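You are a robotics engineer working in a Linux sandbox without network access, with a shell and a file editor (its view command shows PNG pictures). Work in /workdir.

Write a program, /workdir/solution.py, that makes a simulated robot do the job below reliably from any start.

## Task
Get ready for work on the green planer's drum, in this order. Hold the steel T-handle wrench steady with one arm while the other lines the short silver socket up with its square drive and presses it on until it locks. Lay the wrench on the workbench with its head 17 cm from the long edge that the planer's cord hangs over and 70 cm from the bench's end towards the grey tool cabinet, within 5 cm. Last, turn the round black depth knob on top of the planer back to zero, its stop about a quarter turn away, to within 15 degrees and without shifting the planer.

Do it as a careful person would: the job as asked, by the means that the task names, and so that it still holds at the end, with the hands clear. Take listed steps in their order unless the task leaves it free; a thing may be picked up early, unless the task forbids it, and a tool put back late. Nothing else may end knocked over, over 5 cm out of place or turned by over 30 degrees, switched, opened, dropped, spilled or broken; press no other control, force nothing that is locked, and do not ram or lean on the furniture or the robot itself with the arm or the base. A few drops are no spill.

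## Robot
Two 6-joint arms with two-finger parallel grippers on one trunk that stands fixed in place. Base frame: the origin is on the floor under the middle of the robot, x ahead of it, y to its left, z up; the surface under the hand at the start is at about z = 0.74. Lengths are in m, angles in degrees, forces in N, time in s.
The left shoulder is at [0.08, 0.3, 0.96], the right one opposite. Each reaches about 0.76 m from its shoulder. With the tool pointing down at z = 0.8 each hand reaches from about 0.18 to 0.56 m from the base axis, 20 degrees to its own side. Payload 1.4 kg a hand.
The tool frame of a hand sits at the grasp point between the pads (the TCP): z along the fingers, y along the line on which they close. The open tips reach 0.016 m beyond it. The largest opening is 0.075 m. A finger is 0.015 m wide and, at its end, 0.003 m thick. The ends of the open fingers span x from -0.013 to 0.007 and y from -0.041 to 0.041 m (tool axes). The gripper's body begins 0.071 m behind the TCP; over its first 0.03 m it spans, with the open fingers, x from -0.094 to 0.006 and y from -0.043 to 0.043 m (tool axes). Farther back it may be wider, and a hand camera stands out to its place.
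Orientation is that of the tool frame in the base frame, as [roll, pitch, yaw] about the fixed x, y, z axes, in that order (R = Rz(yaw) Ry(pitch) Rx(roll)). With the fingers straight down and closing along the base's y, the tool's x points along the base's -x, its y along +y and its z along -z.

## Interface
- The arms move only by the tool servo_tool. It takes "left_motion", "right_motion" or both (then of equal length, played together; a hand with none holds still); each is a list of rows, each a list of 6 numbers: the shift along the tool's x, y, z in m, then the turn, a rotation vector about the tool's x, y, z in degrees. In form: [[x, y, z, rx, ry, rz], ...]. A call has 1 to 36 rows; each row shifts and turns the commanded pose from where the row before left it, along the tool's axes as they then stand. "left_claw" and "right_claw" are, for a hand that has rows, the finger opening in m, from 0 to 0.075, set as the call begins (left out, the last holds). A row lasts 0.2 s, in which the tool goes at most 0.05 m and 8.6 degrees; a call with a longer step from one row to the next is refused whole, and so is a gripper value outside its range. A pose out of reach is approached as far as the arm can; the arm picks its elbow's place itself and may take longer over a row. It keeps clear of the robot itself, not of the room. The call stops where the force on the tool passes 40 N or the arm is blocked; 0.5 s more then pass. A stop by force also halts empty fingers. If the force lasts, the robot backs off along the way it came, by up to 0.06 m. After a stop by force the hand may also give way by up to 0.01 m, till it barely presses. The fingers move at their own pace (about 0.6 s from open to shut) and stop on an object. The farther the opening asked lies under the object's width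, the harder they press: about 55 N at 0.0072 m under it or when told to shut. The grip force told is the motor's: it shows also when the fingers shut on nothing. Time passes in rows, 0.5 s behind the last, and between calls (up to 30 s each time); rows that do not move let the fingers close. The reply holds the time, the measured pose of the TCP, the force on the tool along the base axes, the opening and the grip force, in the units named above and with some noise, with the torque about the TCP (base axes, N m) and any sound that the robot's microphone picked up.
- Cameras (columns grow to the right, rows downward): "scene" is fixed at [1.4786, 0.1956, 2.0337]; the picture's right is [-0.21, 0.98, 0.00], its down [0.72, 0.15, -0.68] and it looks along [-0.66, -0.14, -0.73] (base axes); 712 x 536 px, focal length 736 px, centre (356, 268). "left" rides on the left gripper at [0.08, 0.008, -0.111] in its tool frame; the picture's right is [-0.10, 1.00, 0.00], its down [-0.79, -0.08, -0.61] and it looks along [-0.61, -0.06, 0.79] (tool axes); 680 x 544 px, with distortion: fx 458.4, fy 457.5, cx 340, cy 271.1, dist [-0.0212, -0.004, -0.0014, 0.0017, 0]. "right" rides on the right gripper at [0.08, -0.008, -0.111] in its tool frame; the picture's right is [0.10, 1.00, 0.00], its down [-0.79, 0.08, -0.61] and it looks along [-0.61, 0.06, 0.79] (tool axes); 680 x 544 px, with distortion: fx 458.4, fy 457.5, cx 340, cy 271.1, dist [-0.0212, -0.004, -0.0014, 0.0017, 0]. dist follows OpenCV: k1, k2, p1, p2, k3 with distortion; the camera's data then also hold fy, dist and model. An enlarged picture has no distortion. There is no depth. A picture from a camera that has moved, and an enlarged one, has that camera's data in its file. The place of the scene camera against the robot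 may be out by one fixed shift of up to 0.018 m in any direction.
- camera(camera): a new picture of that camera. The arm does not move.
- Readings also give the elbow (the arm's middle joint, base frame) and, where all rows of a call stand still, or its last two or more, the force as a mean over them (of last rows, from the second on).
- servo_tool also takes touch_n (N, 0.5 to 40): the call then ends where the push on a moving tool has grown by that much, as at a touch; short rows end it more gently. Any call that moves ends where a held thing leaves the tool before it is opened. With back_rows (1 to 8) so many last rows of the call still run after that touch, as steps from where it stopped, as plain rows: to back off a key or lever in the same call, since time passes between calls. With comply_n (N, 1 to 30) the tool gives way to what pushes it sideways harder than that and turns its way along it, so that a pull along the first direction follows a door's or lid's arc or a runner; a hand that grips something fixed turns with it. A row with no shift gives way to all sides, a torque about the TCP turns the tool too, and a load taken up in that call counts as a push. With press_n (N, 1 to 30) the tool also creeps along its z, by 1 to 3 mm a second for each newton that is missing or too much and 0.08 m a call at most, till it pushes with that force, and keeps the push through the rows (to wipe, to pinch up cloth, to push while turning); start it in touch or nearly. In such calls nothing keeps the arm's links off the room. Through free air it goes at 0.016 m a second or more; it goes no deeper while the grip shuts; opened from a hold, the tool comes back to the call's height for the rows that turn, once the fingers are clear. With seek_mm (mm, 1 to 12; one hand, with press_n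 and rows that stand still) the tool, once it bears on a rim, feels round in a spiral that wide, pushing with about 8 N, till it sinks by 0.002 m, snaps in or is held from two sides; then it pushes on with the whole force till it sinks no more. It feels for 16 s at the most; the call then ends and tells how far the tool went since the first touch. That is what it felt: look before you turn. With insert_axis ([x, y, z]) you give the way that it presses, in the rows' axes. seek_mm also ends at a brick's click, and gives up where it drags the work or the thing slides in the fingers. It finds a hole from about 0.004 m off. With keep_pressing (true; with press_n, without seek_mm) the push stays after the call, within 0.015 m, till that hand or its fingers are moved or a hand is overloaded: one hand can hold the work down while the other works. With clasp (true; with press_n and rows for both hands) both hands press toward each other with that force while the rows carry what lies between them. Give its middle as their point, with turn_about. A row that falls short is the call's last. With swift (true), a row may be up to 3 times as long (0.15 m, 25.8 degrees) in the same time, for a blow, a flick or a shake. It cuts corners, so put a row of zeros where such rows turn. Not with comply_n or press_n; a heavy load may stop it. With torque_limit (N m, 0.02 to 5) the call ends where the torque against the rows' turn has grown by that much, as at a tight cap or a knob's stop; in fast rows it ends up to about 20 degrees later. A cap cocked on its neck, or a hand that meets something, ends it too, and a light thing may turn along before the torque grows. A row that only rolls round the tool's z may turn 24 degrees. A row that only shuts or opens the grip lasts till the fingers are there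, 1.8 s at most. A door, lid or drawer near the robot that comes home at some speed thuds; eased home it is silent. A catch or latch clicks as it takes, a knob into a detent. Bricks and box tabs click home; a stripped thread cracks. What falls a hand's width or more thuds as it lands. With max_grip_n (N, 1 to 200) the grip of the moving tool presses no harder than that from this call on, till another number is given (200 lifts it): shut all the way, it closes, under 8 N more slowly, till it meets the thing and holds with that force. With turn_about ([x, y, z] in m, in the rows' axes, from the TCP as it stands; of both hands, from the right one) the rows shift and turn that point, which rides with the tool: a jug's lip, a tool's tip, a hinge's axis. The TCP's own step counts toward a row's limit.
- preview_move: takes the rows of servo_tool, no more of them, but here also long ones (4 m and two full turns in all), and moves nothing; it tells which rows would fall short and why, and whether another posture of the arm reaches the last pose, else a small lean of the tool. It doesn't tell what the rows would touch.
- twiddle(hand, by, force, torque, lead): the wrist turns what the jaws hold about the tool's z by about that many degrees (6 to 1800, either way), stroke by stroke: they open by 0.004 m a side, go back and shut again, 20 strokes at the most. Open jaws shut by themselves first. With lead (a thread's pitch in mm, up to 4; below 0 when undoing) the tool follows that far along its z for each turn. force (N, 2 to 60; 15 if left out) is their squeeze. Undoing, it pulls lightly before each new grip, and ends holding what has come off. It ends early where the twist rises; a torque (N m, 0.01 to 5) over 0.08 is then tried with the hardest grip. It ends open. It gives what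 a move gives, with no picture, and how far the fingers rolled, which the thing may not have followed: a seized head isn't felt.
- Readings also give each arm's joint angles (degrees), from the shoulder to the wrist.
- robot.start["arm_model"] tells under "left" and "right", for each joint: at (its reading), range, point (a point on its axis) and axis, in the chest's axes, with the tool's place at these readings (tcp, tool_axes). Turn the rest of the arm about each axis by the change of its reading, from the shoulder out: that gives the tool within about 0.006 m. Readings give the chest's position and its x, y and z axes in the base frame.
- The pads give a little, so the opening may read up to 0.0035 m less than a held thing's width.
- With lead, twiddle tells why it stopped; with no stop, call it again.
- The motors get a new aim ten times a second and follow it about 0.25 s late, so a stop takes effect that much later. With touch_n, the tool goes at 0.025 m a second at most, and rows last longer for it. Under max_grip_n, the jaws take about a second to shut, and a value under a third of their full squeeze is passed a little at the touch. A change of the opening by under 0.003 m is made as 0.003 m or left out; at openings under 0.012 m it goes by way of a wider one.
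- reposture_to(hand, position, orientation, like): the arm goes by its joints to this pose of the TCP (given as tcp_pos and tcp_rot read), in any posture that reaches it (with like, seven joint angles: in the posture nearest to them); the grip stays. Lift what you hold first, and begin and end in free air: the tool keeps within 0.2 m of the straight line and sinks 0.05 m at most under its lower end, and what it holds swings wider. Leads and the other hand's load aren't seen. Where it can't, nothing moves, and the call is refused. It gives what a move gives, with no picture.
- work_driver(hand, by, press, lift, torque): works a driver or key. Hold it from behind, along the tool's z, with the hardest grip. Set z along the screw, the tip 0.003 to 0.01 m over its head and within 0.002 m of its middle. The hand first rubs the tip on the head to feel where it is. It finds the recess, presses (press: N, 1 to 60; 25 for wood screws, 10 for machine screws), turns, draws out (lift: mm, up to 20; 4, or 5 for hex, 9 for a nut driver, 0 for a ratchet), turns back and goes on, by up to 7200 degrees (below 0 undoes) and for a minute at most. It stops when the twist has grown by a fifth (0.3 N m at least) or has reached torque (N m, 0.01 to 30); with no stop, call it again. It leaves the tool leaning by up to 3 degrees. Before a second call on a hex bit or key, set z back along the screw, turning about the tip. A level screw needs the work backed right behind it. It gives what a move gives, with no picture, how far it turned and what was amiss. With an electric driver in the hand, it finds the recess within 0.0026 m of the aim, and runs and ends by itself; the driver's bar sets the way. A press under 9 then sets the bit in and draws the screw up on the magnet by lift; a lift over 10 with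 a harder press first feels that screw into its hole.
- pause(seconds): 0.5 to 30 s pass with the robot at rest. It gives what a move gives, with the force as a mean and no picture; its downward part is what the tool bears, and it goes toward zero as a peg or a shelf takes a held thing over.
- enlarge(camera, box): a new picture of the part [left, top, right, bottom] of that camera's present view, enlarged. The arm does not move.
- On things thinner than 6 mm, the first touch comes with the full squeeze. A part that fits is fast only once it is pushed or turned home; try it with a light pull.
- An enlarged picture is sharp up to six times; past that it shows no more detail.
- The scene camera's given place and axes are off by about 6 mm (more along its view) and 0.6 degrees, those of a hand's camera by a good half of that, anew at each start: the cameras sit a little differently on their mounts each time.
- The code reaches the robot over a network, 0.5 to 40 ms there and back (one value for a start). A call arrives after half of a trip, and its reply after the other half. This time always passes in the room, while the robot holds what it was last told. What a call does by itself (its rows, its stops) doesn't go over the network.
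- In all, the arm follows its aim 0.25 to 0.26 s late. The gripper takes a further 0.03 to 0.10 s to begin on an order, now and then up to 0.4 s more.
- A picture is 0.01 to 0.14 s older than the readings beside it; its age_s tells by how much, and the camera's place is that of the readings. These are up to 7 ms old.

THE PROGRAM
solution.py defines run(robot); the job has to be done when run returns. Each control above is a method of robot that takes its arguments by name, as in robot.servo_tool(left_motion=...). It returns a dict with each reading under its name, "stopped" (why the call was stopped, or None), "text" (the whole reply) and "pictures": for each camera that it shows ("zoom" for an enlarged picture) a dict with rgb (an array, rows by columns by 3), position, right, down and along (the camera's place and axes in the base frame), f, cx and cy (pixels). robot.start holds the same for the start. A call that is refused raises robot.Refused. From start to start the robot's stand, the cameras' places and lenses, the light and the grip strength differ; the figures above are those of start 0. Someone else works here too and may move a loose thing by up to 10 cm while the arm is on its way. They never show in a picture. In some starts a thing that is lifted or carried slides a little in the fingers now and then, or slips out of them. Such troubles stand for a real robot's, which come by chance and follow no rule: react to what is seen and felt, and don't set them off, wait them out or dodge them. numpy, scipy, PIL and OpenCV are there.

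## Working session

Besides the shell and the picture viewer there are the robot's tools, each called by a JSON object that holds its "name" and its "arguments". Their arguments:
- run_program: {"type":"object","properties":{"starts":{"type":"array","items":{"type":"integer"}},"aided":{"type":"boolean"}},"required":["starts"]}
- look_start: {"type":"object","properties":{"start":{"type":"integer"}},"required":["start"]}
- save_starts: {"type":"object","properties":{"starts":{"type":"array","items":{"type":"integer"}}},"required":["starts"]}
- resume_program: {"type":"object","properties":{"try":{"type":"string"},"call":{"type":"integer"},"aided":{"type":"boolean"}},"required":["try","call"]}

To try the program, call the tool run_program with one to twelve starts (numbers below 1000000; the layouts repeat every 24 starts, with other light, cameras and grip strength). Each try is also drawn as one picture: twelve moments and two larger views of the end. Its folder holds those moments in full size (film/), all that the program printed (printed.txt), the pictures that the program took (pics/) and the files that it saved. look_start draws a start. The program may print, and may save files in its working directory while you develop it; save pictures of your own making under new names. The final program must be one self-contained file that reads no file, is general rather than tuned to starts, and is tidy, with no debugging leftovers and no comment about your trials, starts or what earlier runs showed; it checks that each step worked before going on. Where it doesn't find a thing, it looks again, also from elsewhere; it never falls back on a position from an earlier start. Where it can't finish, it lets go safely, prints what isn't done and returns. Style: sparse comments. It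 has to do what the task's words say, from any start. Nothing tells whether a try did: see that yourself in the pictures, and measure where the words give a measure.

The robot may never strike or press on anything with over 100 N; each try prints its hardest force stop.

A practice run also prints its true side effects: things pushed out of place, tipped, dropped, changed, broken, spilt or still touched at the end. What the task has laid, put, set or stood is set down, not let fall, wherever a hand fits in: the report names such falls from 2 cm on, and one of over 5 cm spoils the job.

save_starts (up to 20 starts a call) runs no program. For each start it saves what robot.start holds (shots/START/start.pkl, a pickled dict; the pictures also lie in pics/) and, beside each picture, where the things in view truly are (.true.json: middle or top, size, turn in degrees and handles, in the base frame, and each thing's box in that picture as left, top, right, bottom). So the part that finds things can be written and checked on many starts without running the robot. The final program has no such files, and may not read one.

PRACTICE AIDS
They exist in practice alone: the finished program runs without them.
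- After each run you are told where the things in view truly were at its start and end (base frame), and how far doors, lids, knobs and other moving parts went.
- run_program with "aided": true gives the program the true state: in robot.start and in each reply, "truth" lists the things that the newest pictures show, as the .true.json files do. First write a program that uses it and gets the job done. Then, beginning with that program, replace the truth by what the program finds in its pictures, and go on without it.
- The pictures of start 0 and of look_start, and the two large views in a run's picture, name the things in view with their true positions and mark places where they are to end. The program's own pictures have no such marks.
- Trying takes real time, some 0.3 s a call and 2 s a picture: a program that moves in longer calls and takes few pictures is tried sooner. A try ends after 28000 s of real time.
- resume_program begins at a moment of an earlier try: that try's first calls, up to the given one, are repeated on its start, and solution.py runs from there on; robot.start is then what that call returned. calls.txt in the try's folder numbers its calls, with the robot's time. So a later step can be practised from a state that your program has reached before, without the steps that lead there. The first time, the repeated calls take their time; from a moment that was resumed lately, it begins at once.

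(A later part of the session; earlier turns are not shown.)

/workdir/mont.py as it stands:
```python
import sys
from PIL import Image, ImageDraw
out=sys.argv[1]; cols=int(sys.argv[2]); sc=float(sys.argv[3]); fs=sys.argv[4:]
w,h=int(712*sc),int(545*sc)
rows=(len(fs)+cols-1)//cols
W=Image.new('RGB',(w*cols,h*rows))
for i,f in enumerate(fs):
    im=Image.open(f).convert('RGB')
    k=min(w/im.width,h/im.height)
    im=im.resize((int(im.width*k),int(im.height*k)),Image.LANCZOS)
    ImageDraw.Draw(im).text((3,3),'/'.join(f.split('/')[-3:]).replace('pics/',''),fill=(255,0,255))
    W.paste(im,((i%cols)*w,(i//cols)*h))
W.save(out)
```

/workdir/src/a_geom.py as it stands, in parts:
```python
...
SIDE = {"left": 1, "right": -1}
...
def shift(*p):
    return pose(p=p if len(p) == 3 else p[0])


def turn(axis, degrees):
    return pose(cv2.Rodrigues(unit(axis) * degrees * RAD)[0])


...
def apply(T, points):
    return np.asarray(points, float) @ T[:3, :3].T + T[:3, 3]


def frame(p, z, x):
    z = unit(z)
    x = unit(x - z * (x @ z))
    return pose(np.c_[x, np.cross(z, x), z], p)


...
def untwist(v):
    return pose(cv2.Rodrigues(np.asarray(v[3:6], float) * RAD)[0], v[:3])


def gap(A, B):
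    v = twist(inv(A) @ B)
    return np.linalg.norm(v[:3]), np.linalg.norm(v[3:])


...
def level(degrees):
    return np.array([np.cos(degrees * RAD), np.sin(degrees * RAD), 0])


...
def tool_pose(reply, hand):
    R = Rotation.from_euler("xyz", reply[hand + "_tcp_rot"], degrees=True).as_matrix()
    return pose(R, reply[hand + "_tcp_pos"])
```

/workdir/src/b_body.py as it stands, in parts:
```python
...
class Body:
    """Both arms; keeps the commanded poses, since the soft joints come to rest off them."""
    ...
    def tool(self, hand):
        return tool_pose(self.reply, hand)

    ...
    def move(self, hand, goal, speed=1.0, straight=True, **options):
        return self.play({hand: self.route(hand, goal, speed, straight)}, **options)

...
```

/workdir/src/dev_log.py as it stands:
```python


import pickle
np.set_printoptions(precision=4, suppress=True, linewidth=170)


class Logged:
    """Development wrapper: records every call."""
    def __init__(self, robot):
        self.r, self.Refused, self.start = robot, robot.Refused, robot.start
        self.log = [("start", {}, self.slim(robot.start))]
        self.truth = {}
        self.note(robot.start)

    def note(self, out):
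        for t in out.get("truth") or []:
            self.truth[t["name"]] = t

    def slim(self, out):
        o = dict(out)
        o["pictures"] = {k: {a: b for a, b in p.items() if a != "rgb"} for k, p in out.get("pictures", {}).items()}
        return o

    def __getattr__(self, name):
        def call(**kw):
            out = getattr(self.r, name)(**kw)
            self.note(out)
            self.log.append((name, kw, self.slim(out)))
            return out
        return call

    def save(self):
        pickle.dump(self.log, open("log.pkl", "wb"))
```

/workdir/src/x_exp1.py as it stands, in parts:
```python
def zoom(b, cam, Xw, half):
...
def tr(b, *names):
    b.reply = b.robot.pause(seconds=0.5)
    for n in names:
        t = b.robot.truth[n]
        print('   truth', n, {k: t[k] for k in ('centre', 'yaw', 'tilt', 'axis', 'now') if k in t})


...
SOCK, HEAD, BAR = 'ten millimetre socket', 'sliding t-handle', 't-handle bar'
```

{"name": "run_program", "arguments": {"starts": [0], "aided": true}}

```text
start 0: the program ran to its end; ended at 90 s after 91 calls; force stops 0; side effects: t handle is still touched; socket is still touched; picture: runs/006_start0/film.png
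truly, at the start (base frame, m): sliding t-handle middle [0.543, -0.157, 0.781], turned -45.0 degrees; workbench middle top [0.55, 0.03, 0.74], turned -90.0 degrees; planer depth knob middle [0.633, 0.222, 0.814], turned to 90.0 degrees (shut 0.0, open 240.0); ten millimetre socket middle [0.47, -0.3, 0.762], turned -90.0 degrees; try square middle [0.381, 0.384, 0.744], turned 48.0 degrees; t-handle bar middle [0.543, -0.154, 0.788], slid to -0.0 (shut 0.115, open -0.111); steel parts dish middle [0.55, -0.15, 0.761], turned -90.0 degrees; electric planer middle [0.624, 0.358, 0.813], turned -89.0 degrees; planer front shoe middle [0.633, 0.228, 0.744], slid to 0.0007 (shut 0.0, open 0.002); wax tin lid middle [0.55, -0.65, 0.767], turned -90.0 degrees; wax tin middle [0.55, -0.65, 0.755], turned -90.0 degrees; clamp bolt middle [0.698, 0.049, 0.745], turned -64.0 degrees
truly, at the end (base frame, m): sliding t-handle middle [0.477, 0.007, 0.918], turned -11.0 degrees; workbench middle top [0.55, 0.03, 0.74], turned -90.0 degrees; planer depth knob middle [0.633, 0.222, 0.814], turned to 90.0 degrees (shut 0.0, open 240.0); t-handle bar middle [0.473, 0.001, 0.918], slid to 0.0002 (shut 0.115, open -0.111); ten millimetre socket middle [0.499, 0.072, 0.923], turned -4.0 degrees; steel parts dish middle [0.556, -0.149, 0.761], turned -86.0 degrees; planer front shoe middle [0.633, 0.228, 0.744], slid to 0.0007 (shut 0.0, open 0.002); clamp bolt middle [0.698, 0.049, 0.745], turned -64.0 degrees; second clamp plate middle [0.632, 0.284, 0.785], turned 91.0 degrees; planer drum middle [0.632, 0.29, 0.765], turned to 1.8 degrees (shut 0.0, open 360.0); planer trigger middle [0.63, 0.367, 0.842], slid to -0.0 (shut 0.0, open 0.007); try square middle [0.382, 0.385,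 0.744], turned 48.0 degrees; electric planer middle [0.624, 0.358, 0.813], turned -89.0 degrees
truly, parts that move: planer depth knob turns from 0 (shut) to 240 (open) degrees: 90 at the start, 90 to 90 on the way, 90 at the end; t-handle bar slides from 115 (shut) to -111 (open) mm: -0 at the start, -0 to 0.2 on the way, 0.2 at the end; planer front shoe slides from 0 (shut) to 2 (open) mm: 0.7 at the start, 0.7 to 0.7 on the way, 0.7 at the end; planer drum turns from 0 (shut) to 360 (open) degrees: 1.8 at the start, 1.8 to 1.8 on the way, 1.8 at the end; planer trigger slides from 0 (shut) to 7 (open) mm: -0 at the start, -0 to -0 on the way, -0 at the end
449899597989321), np.float64(0.14142134714927362))
width 0.0149 54.3
   truth ten millimetre socket {'centre': [0.471, -0.301, 0.763], 'yaw': -93.0, 'tilt': 2}
   truth ten millimetre socket {'centre': [0.467, -0.301, 0.812], 'yaw': -93.0, 'tilt': 3}
in hand [ 0.0062 -0.0004  0.0204] 0.0149
   truth ten millimetre socket {'centre': [0.397, 0.02, 0.763], 'yaw': -59.0, 'tilt': 4}
   truth ten millimetre socket {'centre': [0.398, 0.021, 0.762], 'yaw': -59.0, 'tilt': 0}
target [ 0.543 -0.154  0.792]
False (np.float64(0.0025019992006393714), np.float64(0.3724771480941668))
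width 0.0205 55.0
   truth t-handle bar {'centre': [0.542, -0.155, 0.788], 'axis': [0.71, -0.71, 0.0], 'now': 0.0}
   truth t-handle bar {'centre': [0.538, -0.157, 0.835], 'axis': [0.71, -0.71, -0.02], 'now': 0.0001}
in hand [ 0.0036 -0.0044  0.0047] 0.0205
   truth sliding t-handle {'centre': [0.539, -0.159, 0.828], 'yaw': -45.0, 'tilt': 176}
   truth sliding t-handle {'centre': [0.476, -0.091, 0.899], 'yaw': -12.0, 'tilt': 93}
   truth t-handle bar {'centre': [0.472, -0.097, 0.9], 'axis': [0.97, -0.21, -0.12], 'now': 0.0001}
target [0.398 0.021 0.782]
False (np.float64(0.003215587038162659), np.float64(0.806225674230611))
width 0.0149 55.2
   truth ten millimetre socket {'centre': [0.404, 0.025, 0.762], 'yaw': -62.0, 'tilt': 1}
   truth ten millimetre socket {'centre': [0.398, 0.03, 0.807], 'yaw': -62.0, 'tilt': 2}
in hand [0.0052 0.0068 0.0216] 0.0149
   truth sliding t-handle {'centre': [0.477, 0.007, 0.918], 'yaw': -11.0, 'tilt': 92}
   truth t-handle bar {'centre': [0.473, 0.001, 0.918], 'axis': [0.98, -0.2, -0.04], 'now': 0.0002}
   truth ten millimetre socket {'centre': [0.499, 0.072, 0.923], 'yaw': -4.0, 'tilt': 89}
time_s: 90.2
left_tcp_pos: [0.4829, 0.0902, 0.9301]
left_tcp_rot: [-90.0, -0.3, -164.8]
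left_force: [-0.9, -0.5, -2.0]
left_mean force: [-0.59, 0.04, -2.6]
left_ft_torque: [0.06, -0.03, 0.0]
left_grip_width: 0.0149
left_finger_force: 54.7
left_joint angles: [5.1, 46.7, 0.0, 114.0, -70.7, 20.3, 90.3]
left_elbow: [0.2709, 0.2811, 1.1409]
right_tcp_pos: [0.4662, 0.0009, 0.9317]
right_tcp_rot: [89.8, 0.3, 155.1]
right_force: [2.2, -0.2, -6.1]
right_mean force: [1.92, 0.29, -6.28]
right_ft_torque: [-0.01, -0.04, -0.03]
right_grip_width: 0.0205
right_finger_force: 55.1
right_joint angles: [19.3, 43.5, 0.0, 121.1, -74.9, 44.1, 89.9]
right_elbow: [0.2499, -0.233, 1.1511]
chest position: [0.0002, -0.0, 0.9599]
chest axes: [[1.0, 0.0, -0.0001], [0.0, 1.0, 0.0], [0.0001, 0.0, 1.0]]
```

```bash
cd /workdir; d=$(ls -d runs/*|tail -1); head -40 $d/printed.txt | cut -c1-170; ls $d/pics | grep png | tr '\n' ' '
```

```text
target [ 0.47  -0.3    0.782]
False (np.float64(0.0012449899597989321), np.float64(0.14142134714927362))
width 0.0149 54.3
   truth ten millimetre socket {'centre': [0.471, -0.301, 0.763], 'yaw': -93.0, 'tilt': 2}
   truth ten millimetre socket {'centre': [0.467, -0.301, 0.812], 'yaw': -93.0, 'tilt': 3}
in hand [ 0.0062 -0.0004  0.0204] 0.0149
   truth ten millimetre socket {'centre': [0.397, 0.02, 0.763], 'yaw': -59.0, 'tilt': 4}
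   truth ten millimetre socket {'centre': [0.398, 0.021, 0.762], 'yaw': -59.0, 'tilt': 0}
target [ 0.543 -0.154  0.792]
False (np.float64(0.0025019992006393714), np.float64(0.3724771480941668))
width 0.0205 55.0
   truth t-handle bar {'centre': [0.542, -0.155, 0.788], 'axis': [0.71, -0.71, 0.0], 'now': 0.0}
   truth t-handle bar {'centre': [0.538, -0.157, 0.835], 'axis': [0.71, -0.71, -0.02], 'now': 0.0001}
in hand [ 0.0036 -0.0044  0.0047] 0.0205
   truth sliding t-handle {'centre': [0.539, -0.159, 0.828], 'yaw': -45.0, 'tilt': 176}
   truth sliding t-handle {'centre': [0.476, -0.091, 0.899], 'yaw': -12.0, 'tilt': 93}
   truth t-handle bar {'centre': [0.472, -0.097, 0.9], 'axis': [0.97, -0.21, -0.12], 'now': 0.0001}
target [0.398 0.021 0.782]
False (np.float64(0.003215587038162659), np.float64(0.806225674230611))
width 0.0149 55.2
   truth ten millimetre socket {'centre': [0.404, 0.025, 0.762], 'yaw': -62.0, 'tilt': 1}
   truth ten millimetre socket {'centre': [0.398, 0.03, 0.807], 'yaw': -62.0, 'tilt': 2}
in hand [0.0052 0.0068 0.0216] 0.0149
   truth sliding t-handle {'centre': [0.477, 0.007, 0.918], 'yaw': -11.0, 'tilt': 92}
   truth t-handle bar {'centre': [0.473, 0.001, 0.918], 'axis': [0.98, -0.2, -0.04], 'now': 0.0002}
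   truth ten millimetre socket {'centre': [0.499, 0.072, 0.923], 'yaw': -4.0, 'tilt': 89}
time_s: 90.2
left_tcp_pos: [0.4829, 0.0902, 0.9301]
left_tcp_rot: [-90.0, -0.3, -164.8]
left_force: [-0.9, -0.5, -2.0]
left_mean force: [-0.59, 0.04, -2.6]
left_ft_torque: [0.06, -0.03, 0.0]
left_grip_width: 0.0149
left_finger_force: 54.7
left_joint angles: [5.1, 46.7, 0.0, 114.0, -70.7, 20.3, 90.3]
left_elbow: [0.2709, 0.2811, 1.1409]
right_tcp_pos: [0.4662, 0.0009, 0.9317]
right_tcp_rot: [89.8, 0.3, 155.1]
right_force: [2.2, -0.2, -6.1]
right_mean force: [1.92, 0.29, -6.28]
000_left.png 000_right.png 000_scene.png 002_right.png 003_zoom.png 011_zoom.png 019_zoom.png 023_zoom.png 037_right.png 038_zoom.png 046_zoom.png 054_zoom.png 059_zoom.png 066_left.png 067_zoom.png 072_zoom.png 080_zoom.png 084_zoom.png 101_left.png 102_zoom.png 103_right.png 104_zoom.png 105_zoom.png 
```

```bash
cd /workdir; d=runs/006_start0/pics; python3 mont.py view/a.png 4 0.62 $d/{003,011,019,023,038,046,054,059}_zoom.png $d/{101_left,102_zoom,104_zoom,105_zoom}.png
```

```text
(no output)
```

View /workdir/view/a.png

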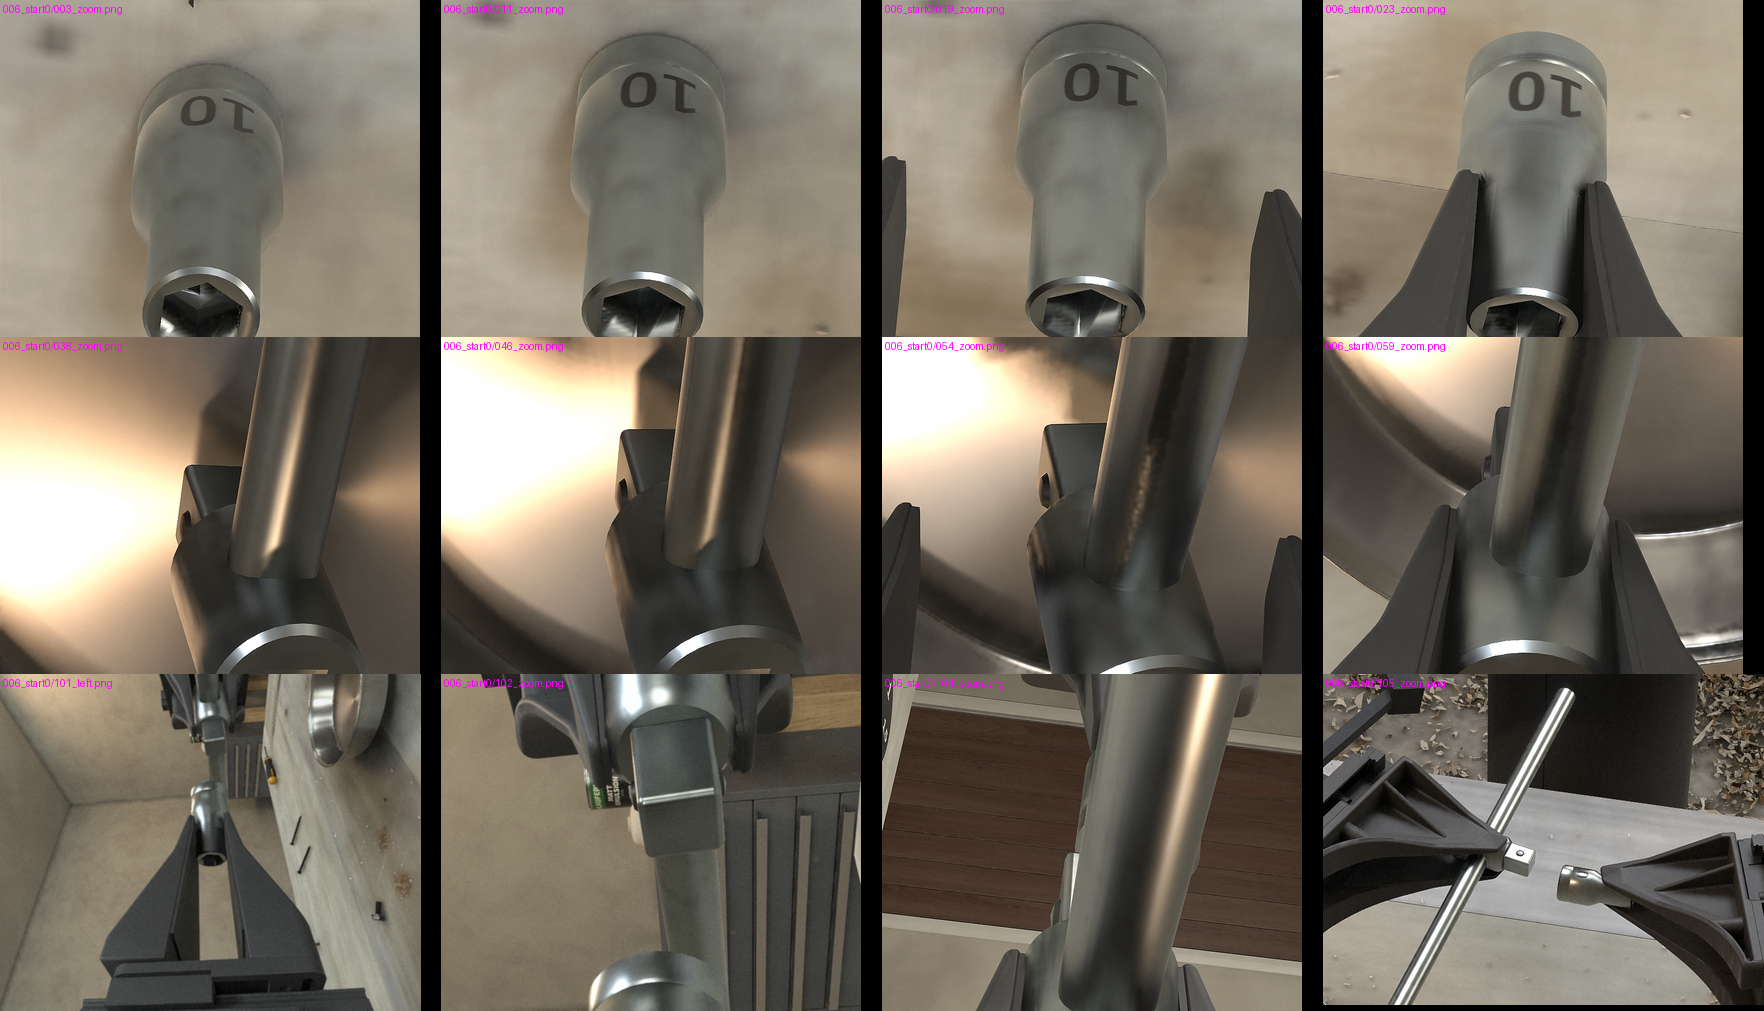

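```bash
cd /workdir; python3 - <<'EOF'
import pickle
log=pickle.load(open('runs/006_start0/log.pkl','rb'))
last=None
for i,(n,kw,o) in enumerate(log):
    t={x['name']:x for x in o.get('truth') or []}
    if 'steel parts dish' in t:
        v=(t['steel parts dish']['centre'],t['steel parts dish']['yaw'])
        if v!=last: print(i,n,list(kw),v,o.get('right_tcp_pos'),o.get('left_tcp_pos'))
        last=v
EOF
cat >> src/x_exp1.py <<'EOF'


def resumed(robot, logs):
    b = Body(robot)
    aim = None
    for f, upto in logs:
        log = pickle.load(open(f'/workdir/runs/{f}/log.pkl', 'rb'))
        if aim is None:
            aim = {h: tool_pose(log[0][2], h) for h in SIDE}
            robot.start['pictures'] = {k: dict(p, rgb=np.zeros((536, 712) if k == 'scene' else (544, 680))) for k, p in log[0][2]['pictures'].items()}
        for n, kw, o in log[1:upto + 1]:
            if n == 'servo_tool':
                for h in SIDE:
                    for r in kw.get(h + '_motion', []):
                        aim[h] = aim[h] @ untwist(np.array(r))
    b.aim = aim
    print([gap(aim[h], b.tool(h)) for h in SIDE])
    return b
EOF
cat > src/x_main.py <<'EOF'


def main(robot):
    b = resumed(robot, [('006_start0', 100)])
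    d = level(80)
    A = frame([0.47, 0.02, 0.93], d, np.cross(Z, d))
    R = A @ shift(0, 0, -0.021) @ turn(Y, -15)
    for roll in (0, 45, 90):
        L = A @ turn(Z, roll) @ turn(X, 180) @ shift(0, 0, -0.042) @ turn(Y, -25)
        b.move('left', shift(0.022 * d + [-0.012, 0, -0.003]) @ L)
        tr(b, HEAD, BAR, SOCK)
        zoom(b, 'left', apply(b.tool('left') @ turn(Y, 25), [0, 0, 0.05]), 113)
        zoom(b, 'left', apply(b.tool('left') @ turn(Y, 25), [0, 0, 0.02]), 113)
        zoom(b, 'scene', apply(A, [0, 0, 0.02]), 60)
    for k, off in enumerate(([-0.012, 0, -0.035], [-0.012, 0, 0.035], [0.02, 0, 0.04])):
        L = A @ turn(Z, 30) @ turn(X, 180) @ shift(0, 0, -0.042) @ turn(Y, -25)
        b.move('left', shift(0.04 * d) @ shift(off) @ L)
        tr(b, HEAD, BAR, SOCK)
        robot.camera(camera='right')
        zoom(b, 'right', apply(b.tool('left') @ turn(Y, 25), [0, 0, 0.04]), 70)
EOF
cat src/a_geom.py src/b_body.py src/dev_log.py src/x_exp1.py src/x_main.py > solution.py
```

```text
0 start [] ([0.55, -0.15, 0.761], -90.0) [0.3985, -0.2995, 0.8844] [0.3984, 0.2985, 0.8856]
54 servo_tool ['right_motion'] ([0.556, -0.149, 0.761], -86.0) [0.4673, -0.1002, 0.909] [0.3984, 0.2983, 0.8856]
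```

{"name": "resume_program", "arguments": {"try": "runs/006_start0", "call": 100, "aided": true}}

```text
refused: call: 1 to 91 in that try
```

```bash
cd /workdir; d=$(ls -d runs/*|tail -1); ls $d/pics | grep png | tr '\n' ' '
```

```text
000_left.png 000_right.png 000_scene.png 002_right.png 003_zoom.png 011_zoom.png 019_zoom.png 023_zoom.png 037_right.png 038_zoom.png 046_zoom.png 054_zoom.png 059_zoom.png 066_left.png 067_zoom.png 072_zoom.png 080_zoom.png 084_zoom.png 101_left.png 102_zoom.png 103_right.png 104_zoom.png 105_zoom.png 
```

```bash
cd /workdir; tail -7 runs/006_start0/calls.txt; sed -i "s/('006_start0', 100)/('006_start0', 86)/" src/x_main.py; cat src/a_geom.py src/b_body.py src/dev_log.py src/x_exp1.py src/x_main.py > solution.py
```

```text
85 89.2 s servo_tool
86 90.2 s pause
87 90.2 s camera
88 90.2 s enlarge
89 90.3 s camera
90 90.3 s enlarge
91 90.3 s enlarge
```

{"name": "resume_program", "arguments": {"try": "runs/006_start0", "call": 86, "aided": true}}

```text
start 0: the program ran to its end; ended at 107 s after 27 calls; force stops 0; side effects: t handle is still touched; socket is still touched; picture: runs/007_start0/film.png
truly, at the start (base frame, m): sliding t-handle middle [0.543, -0.157, 0.781], turned -45.0 degrees; workbench middle top [0.55, 0.03, 0.74], turned -90.0 degrees; planer depth knob middle [0.633, 0.222, 0.814], turned to 90.0 degrees (shut 0.0, open 240.0); ten millimetre socket middle [0.47, -0.3, 0.762], turned -90.0 degrees; try square middle [0.381, 0.384, 0.744], turned 48.0 degrees; t-handle bar middle [0.543, -0.154, 0.788], slid to -0.0 (shut 0.115, open -0.111); steel parts dish middle [0.55, -0.15, 0.761], turned -90.0 degrees; electric planer middle [0.624, 0.358, 0.813], turned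 -89.0 degrees; planer front shoe middle [0.633, 0.228, 0.744], slid to 0.0007 (shut 0.0, open 0.002); wax tin lid middle [0.55, -0.65, 0.767], turned -90.0 degrees; wax tin middle [0.55, -0.65, 0.755], turned -90.0 degrees; clamp bolt middle [0.698, 0.049, 0.745], turned -64.0 degrees
truly, at the end (base frame, m): sliding t-handle middle [0.476, 0.008, 0.919], turned -11.0 degrees; workbench middle top [0.55, 0.03, 0.74], turned -90.0 degrees; planer depth knob middle [0.633, 0.222, 0.814], turned to 89.9 degrees (shut 0.0, open 240.0); t-handle bar middle [0.473, 0.001, 0.919], slid to 0.0002 (shut 0.115, open -0.111); ten millimetre socket middle [0.514, 0.081, 0.958], turned -3.0 degrees; steel parts dish middle [0.556, -0.149, 0.761], turned -86.0 degrees; planer front shoe middle [0.633, 0.227, 0.744], slid to 0.0007 (shut 0.0, open 0.002); second clamp plate middle [0.632, 0.284, 0.785], turned 91.0 degrees; clamp bolt middle [0.698, 0.049, 0.745], turned -64.0 degrees; planer drum middle [0.632, 0.29, 0.765], turned to 2.0 degrees (shut 0.0, open 360.0); planer trigger middle [0.63, 0.367, 0.842], slid to -0.0 (shut 0.0, open 0.007); electric planer middle [0.624, 0.358, 0.813], turned -89.0 degrees; try square middle [0.382, 0.385, 0.744], turned 48.0 degrees
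truly, parts that move: planer depth knob turns from 0 (shut) to 240 (open) degrees: 90 at the start, 89.9 to 90 on the way, 89.9 at the end; t-handle bar slides from 115 (shut) to -111 (open) mm: -0 at the start, -0 to 0.2 on the way, 0.2 at the end; planer front shoe slides from 0 (shut) to 2 (open) mm: 0.7 at the start, 0.7 to 0.7 on the way, 0.7 at the end; planer drum turns from 0 (shut) to 360 (open) degrees: 1.9 at the start, 1.9 to 2 on the way, 2 at the end; planer trigger slides from 0 (shut) to 7 (open) mm: -0 at the start, -0 to -0 on the way, -0 at the end
[(np.float64(0.00819618042600635), np.float64(1.3003630713236392)), (np.float64(0.02764616249836043), np.float64(4.933786108441056))]
   truth sliding t-handle {'centre': [0.476, 0.007, 0.918], 'yaw': -11.0, 'tilt': 92}
   truth t-handle bar {'centre': [0.473, 0.001, 0.918], 'axis': [0.98, -0.2, -0.04], 'now': 0.0002}
   truth ten millimetre socket {'centre': [0.485, 0.067, 0.914], 'yaw': -4.0, 'tilt': 89}
   truth sliding t-handle {'centre': [0.476, 0.007, 0.918], 'yaw': -11.0, 'tilt': 92}
   truth t-handle bar {'centre': [0.473, 0.001, 0.919], 'axis': [0.98, -0.2, -0.04], 'now': 0.0002}
   truth ten millimetre socket {'centre': [0.475, 0.069, 0.904], 'yaw': -2.0, 'tilt': 85}
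   truth sliding t-handle {'centre': [0.476, 0.007, 0.918], 'yaw': -11.0, 'tilt': 92}
   truth t-handle bar {'centre': [0.473, 0.001, 0.919], 'axis': [0.98, -0.2, -0.04], 'now': 0.0002}
   truth ten millimetre socket {'centre': [0.469, 0.07, 0.916], 'yaw': 16.0, 'tilt': 83}
   truth sliding t-handle {'centre': [0.476, 0.008, 0.919], 'yaw': -11.0, 'tilt': 92}
   truth t-handle bar {'centre': [0.473, 0.001, 0.919], 'axis': [0.98, -0.2, -0.04], 'now': 0.0002}
   truth ten millimetre socket {'centre': [0.485, 0.081, 0.883], 'yaw': -3.0, 'tilt': 85}
   truth sliding t-handle {'centre': [0.476, 0.008, 0.919], 'yaw': -11.0, 'tilt': 92}
   truth t-handle bar {'centre': [0.473, 0.001, 0.919], 'axis': [0.98, -0.2, -0.04], 'now': 0.0002}
   truth ten millimetre socket {'centre': [0.481, 0.082, 0.941], 'yaw': -3.0, 'tilt': 85}
   truth sliding t-handle {'centre': [0.476, 0.008, 0.919], 'yaw': -11.0, 'tilt': 92}
   truth t-handle bar {'centre': [0.473, 0.001, 0.919], 'axis': [0.98, -0.2, -0.04], 'now': 0.0002}
   truth ten millimetre socket {'centre': [0.514, 0.081, 0.958], 'yaw': -3.0, 'tilt': 85}
```

```bash
cd /workdir; d=$(ls -d runs/*|tail -1); echo $d; ls $d/pics | grep png | tr '\n' ' '
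```

```text
runs/007_start0
105_zoom.png 106_zoom.png 107_zoom.png 110_zoom.png 111_zoom.png 112_zoom.png 116_zoom.png 117_zoom.png 118_zoom.png 121_right.png 122_zoom.png 126_right.png 127_zoom.png 130_right.png 131_zoom.png 
```

```bash
cd /workdir; d=runs/007_start0/pics; python3 mont.py view/a.png 4 0.66 $d/{105,106,107,122,110,111,112,127,116,117,118,131}_zoom.png
```

```text
(no output)
```

View /workdir/view/a.png

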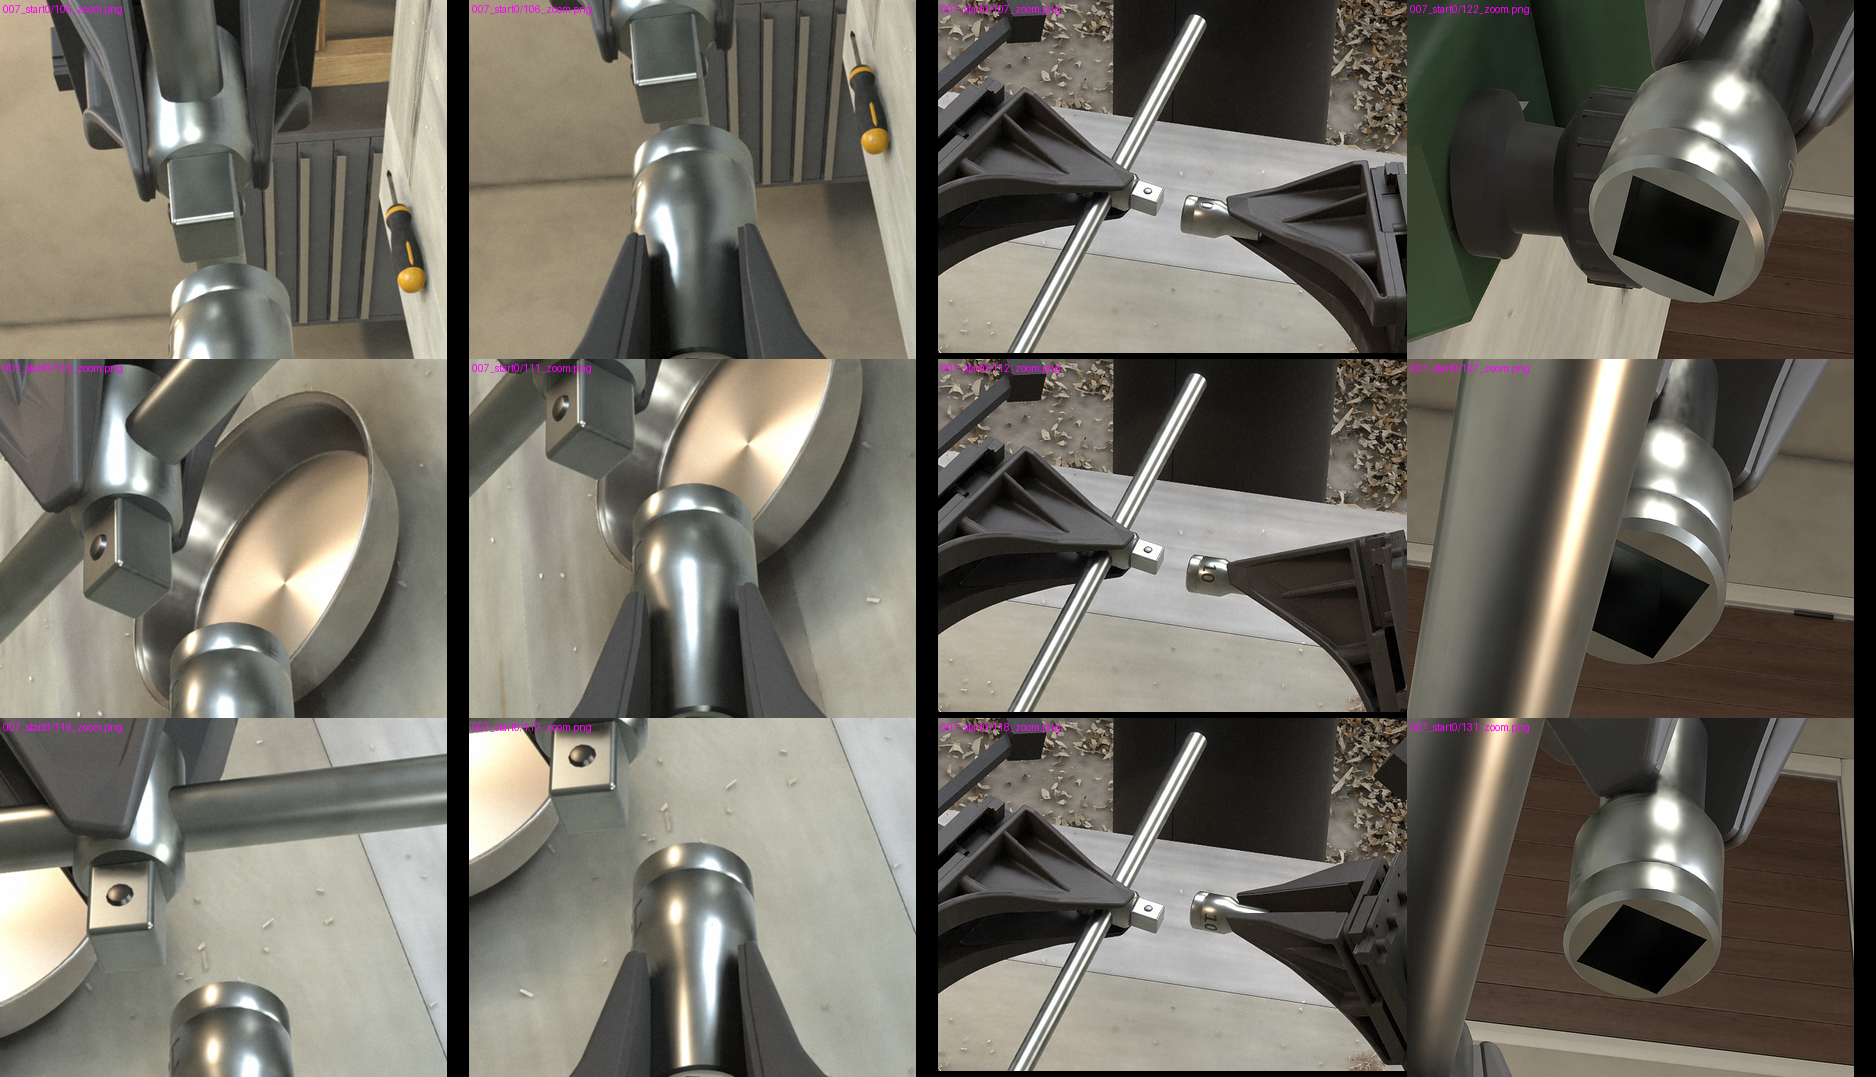

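```bash
cd /workdir; python3 - <<'EOF'
from PIL import Image
a=Image.open('runs/006_start0/pics/011_zoom.png'); b=Image.open('runs/007_start0/pics/110_zoom.png'); c=Image.open('runs/007_start0/pics/122_zoom.png')
W=Image.new('RGB',(1500,816))
W.paste(a.crop((180,0,500,544)).resize((480,816),Image.LANCZOS),(0,0))
W.paste(b.crop((80,0,440,544)).resize((540,816),Image.LANCZOS),(480,0))
W.paste(c.crop((270,0,590,544)).resize((480,816),Image.LANCZOS),(1020,0))
W.save('view/a.png')
EOF
cat runs/006_start0/pics/011_zoom.json; echo; cat runs/007_start0/pics/110_zoom.json; ls runs/007_start0; head -3 runs/007_start0/calls.txt
```

```text
{"position": [0.3573, -0.307, 0.8839], "right": [-0.0889, 0.9955, -0.0327], "down": [0.5294, 0.075, 0.8451], "along": [0.8437, 0.0579, -0.5337], "f": 1941.0, "cx": 332.1, "cy": 749.0, "age_s": 0.046}
{"position": [0.3902, 0.1638, 0.999], "right": [-0.6416, 0.1527, -0.7516], "down": [0.5146, 0.8124, -0.2742], "along": [0.5688, -0.5627, -0.5999], "f": 1367.6, "cx": 356.0, "cy": 694.8, "age_s": 0.045}calls.txt
film
film.png
log.pkl
pics
printed.txt
solution.py
1 1.4 s servo_tool
2 1.4 s camera
3 1.4 s enlarge
```

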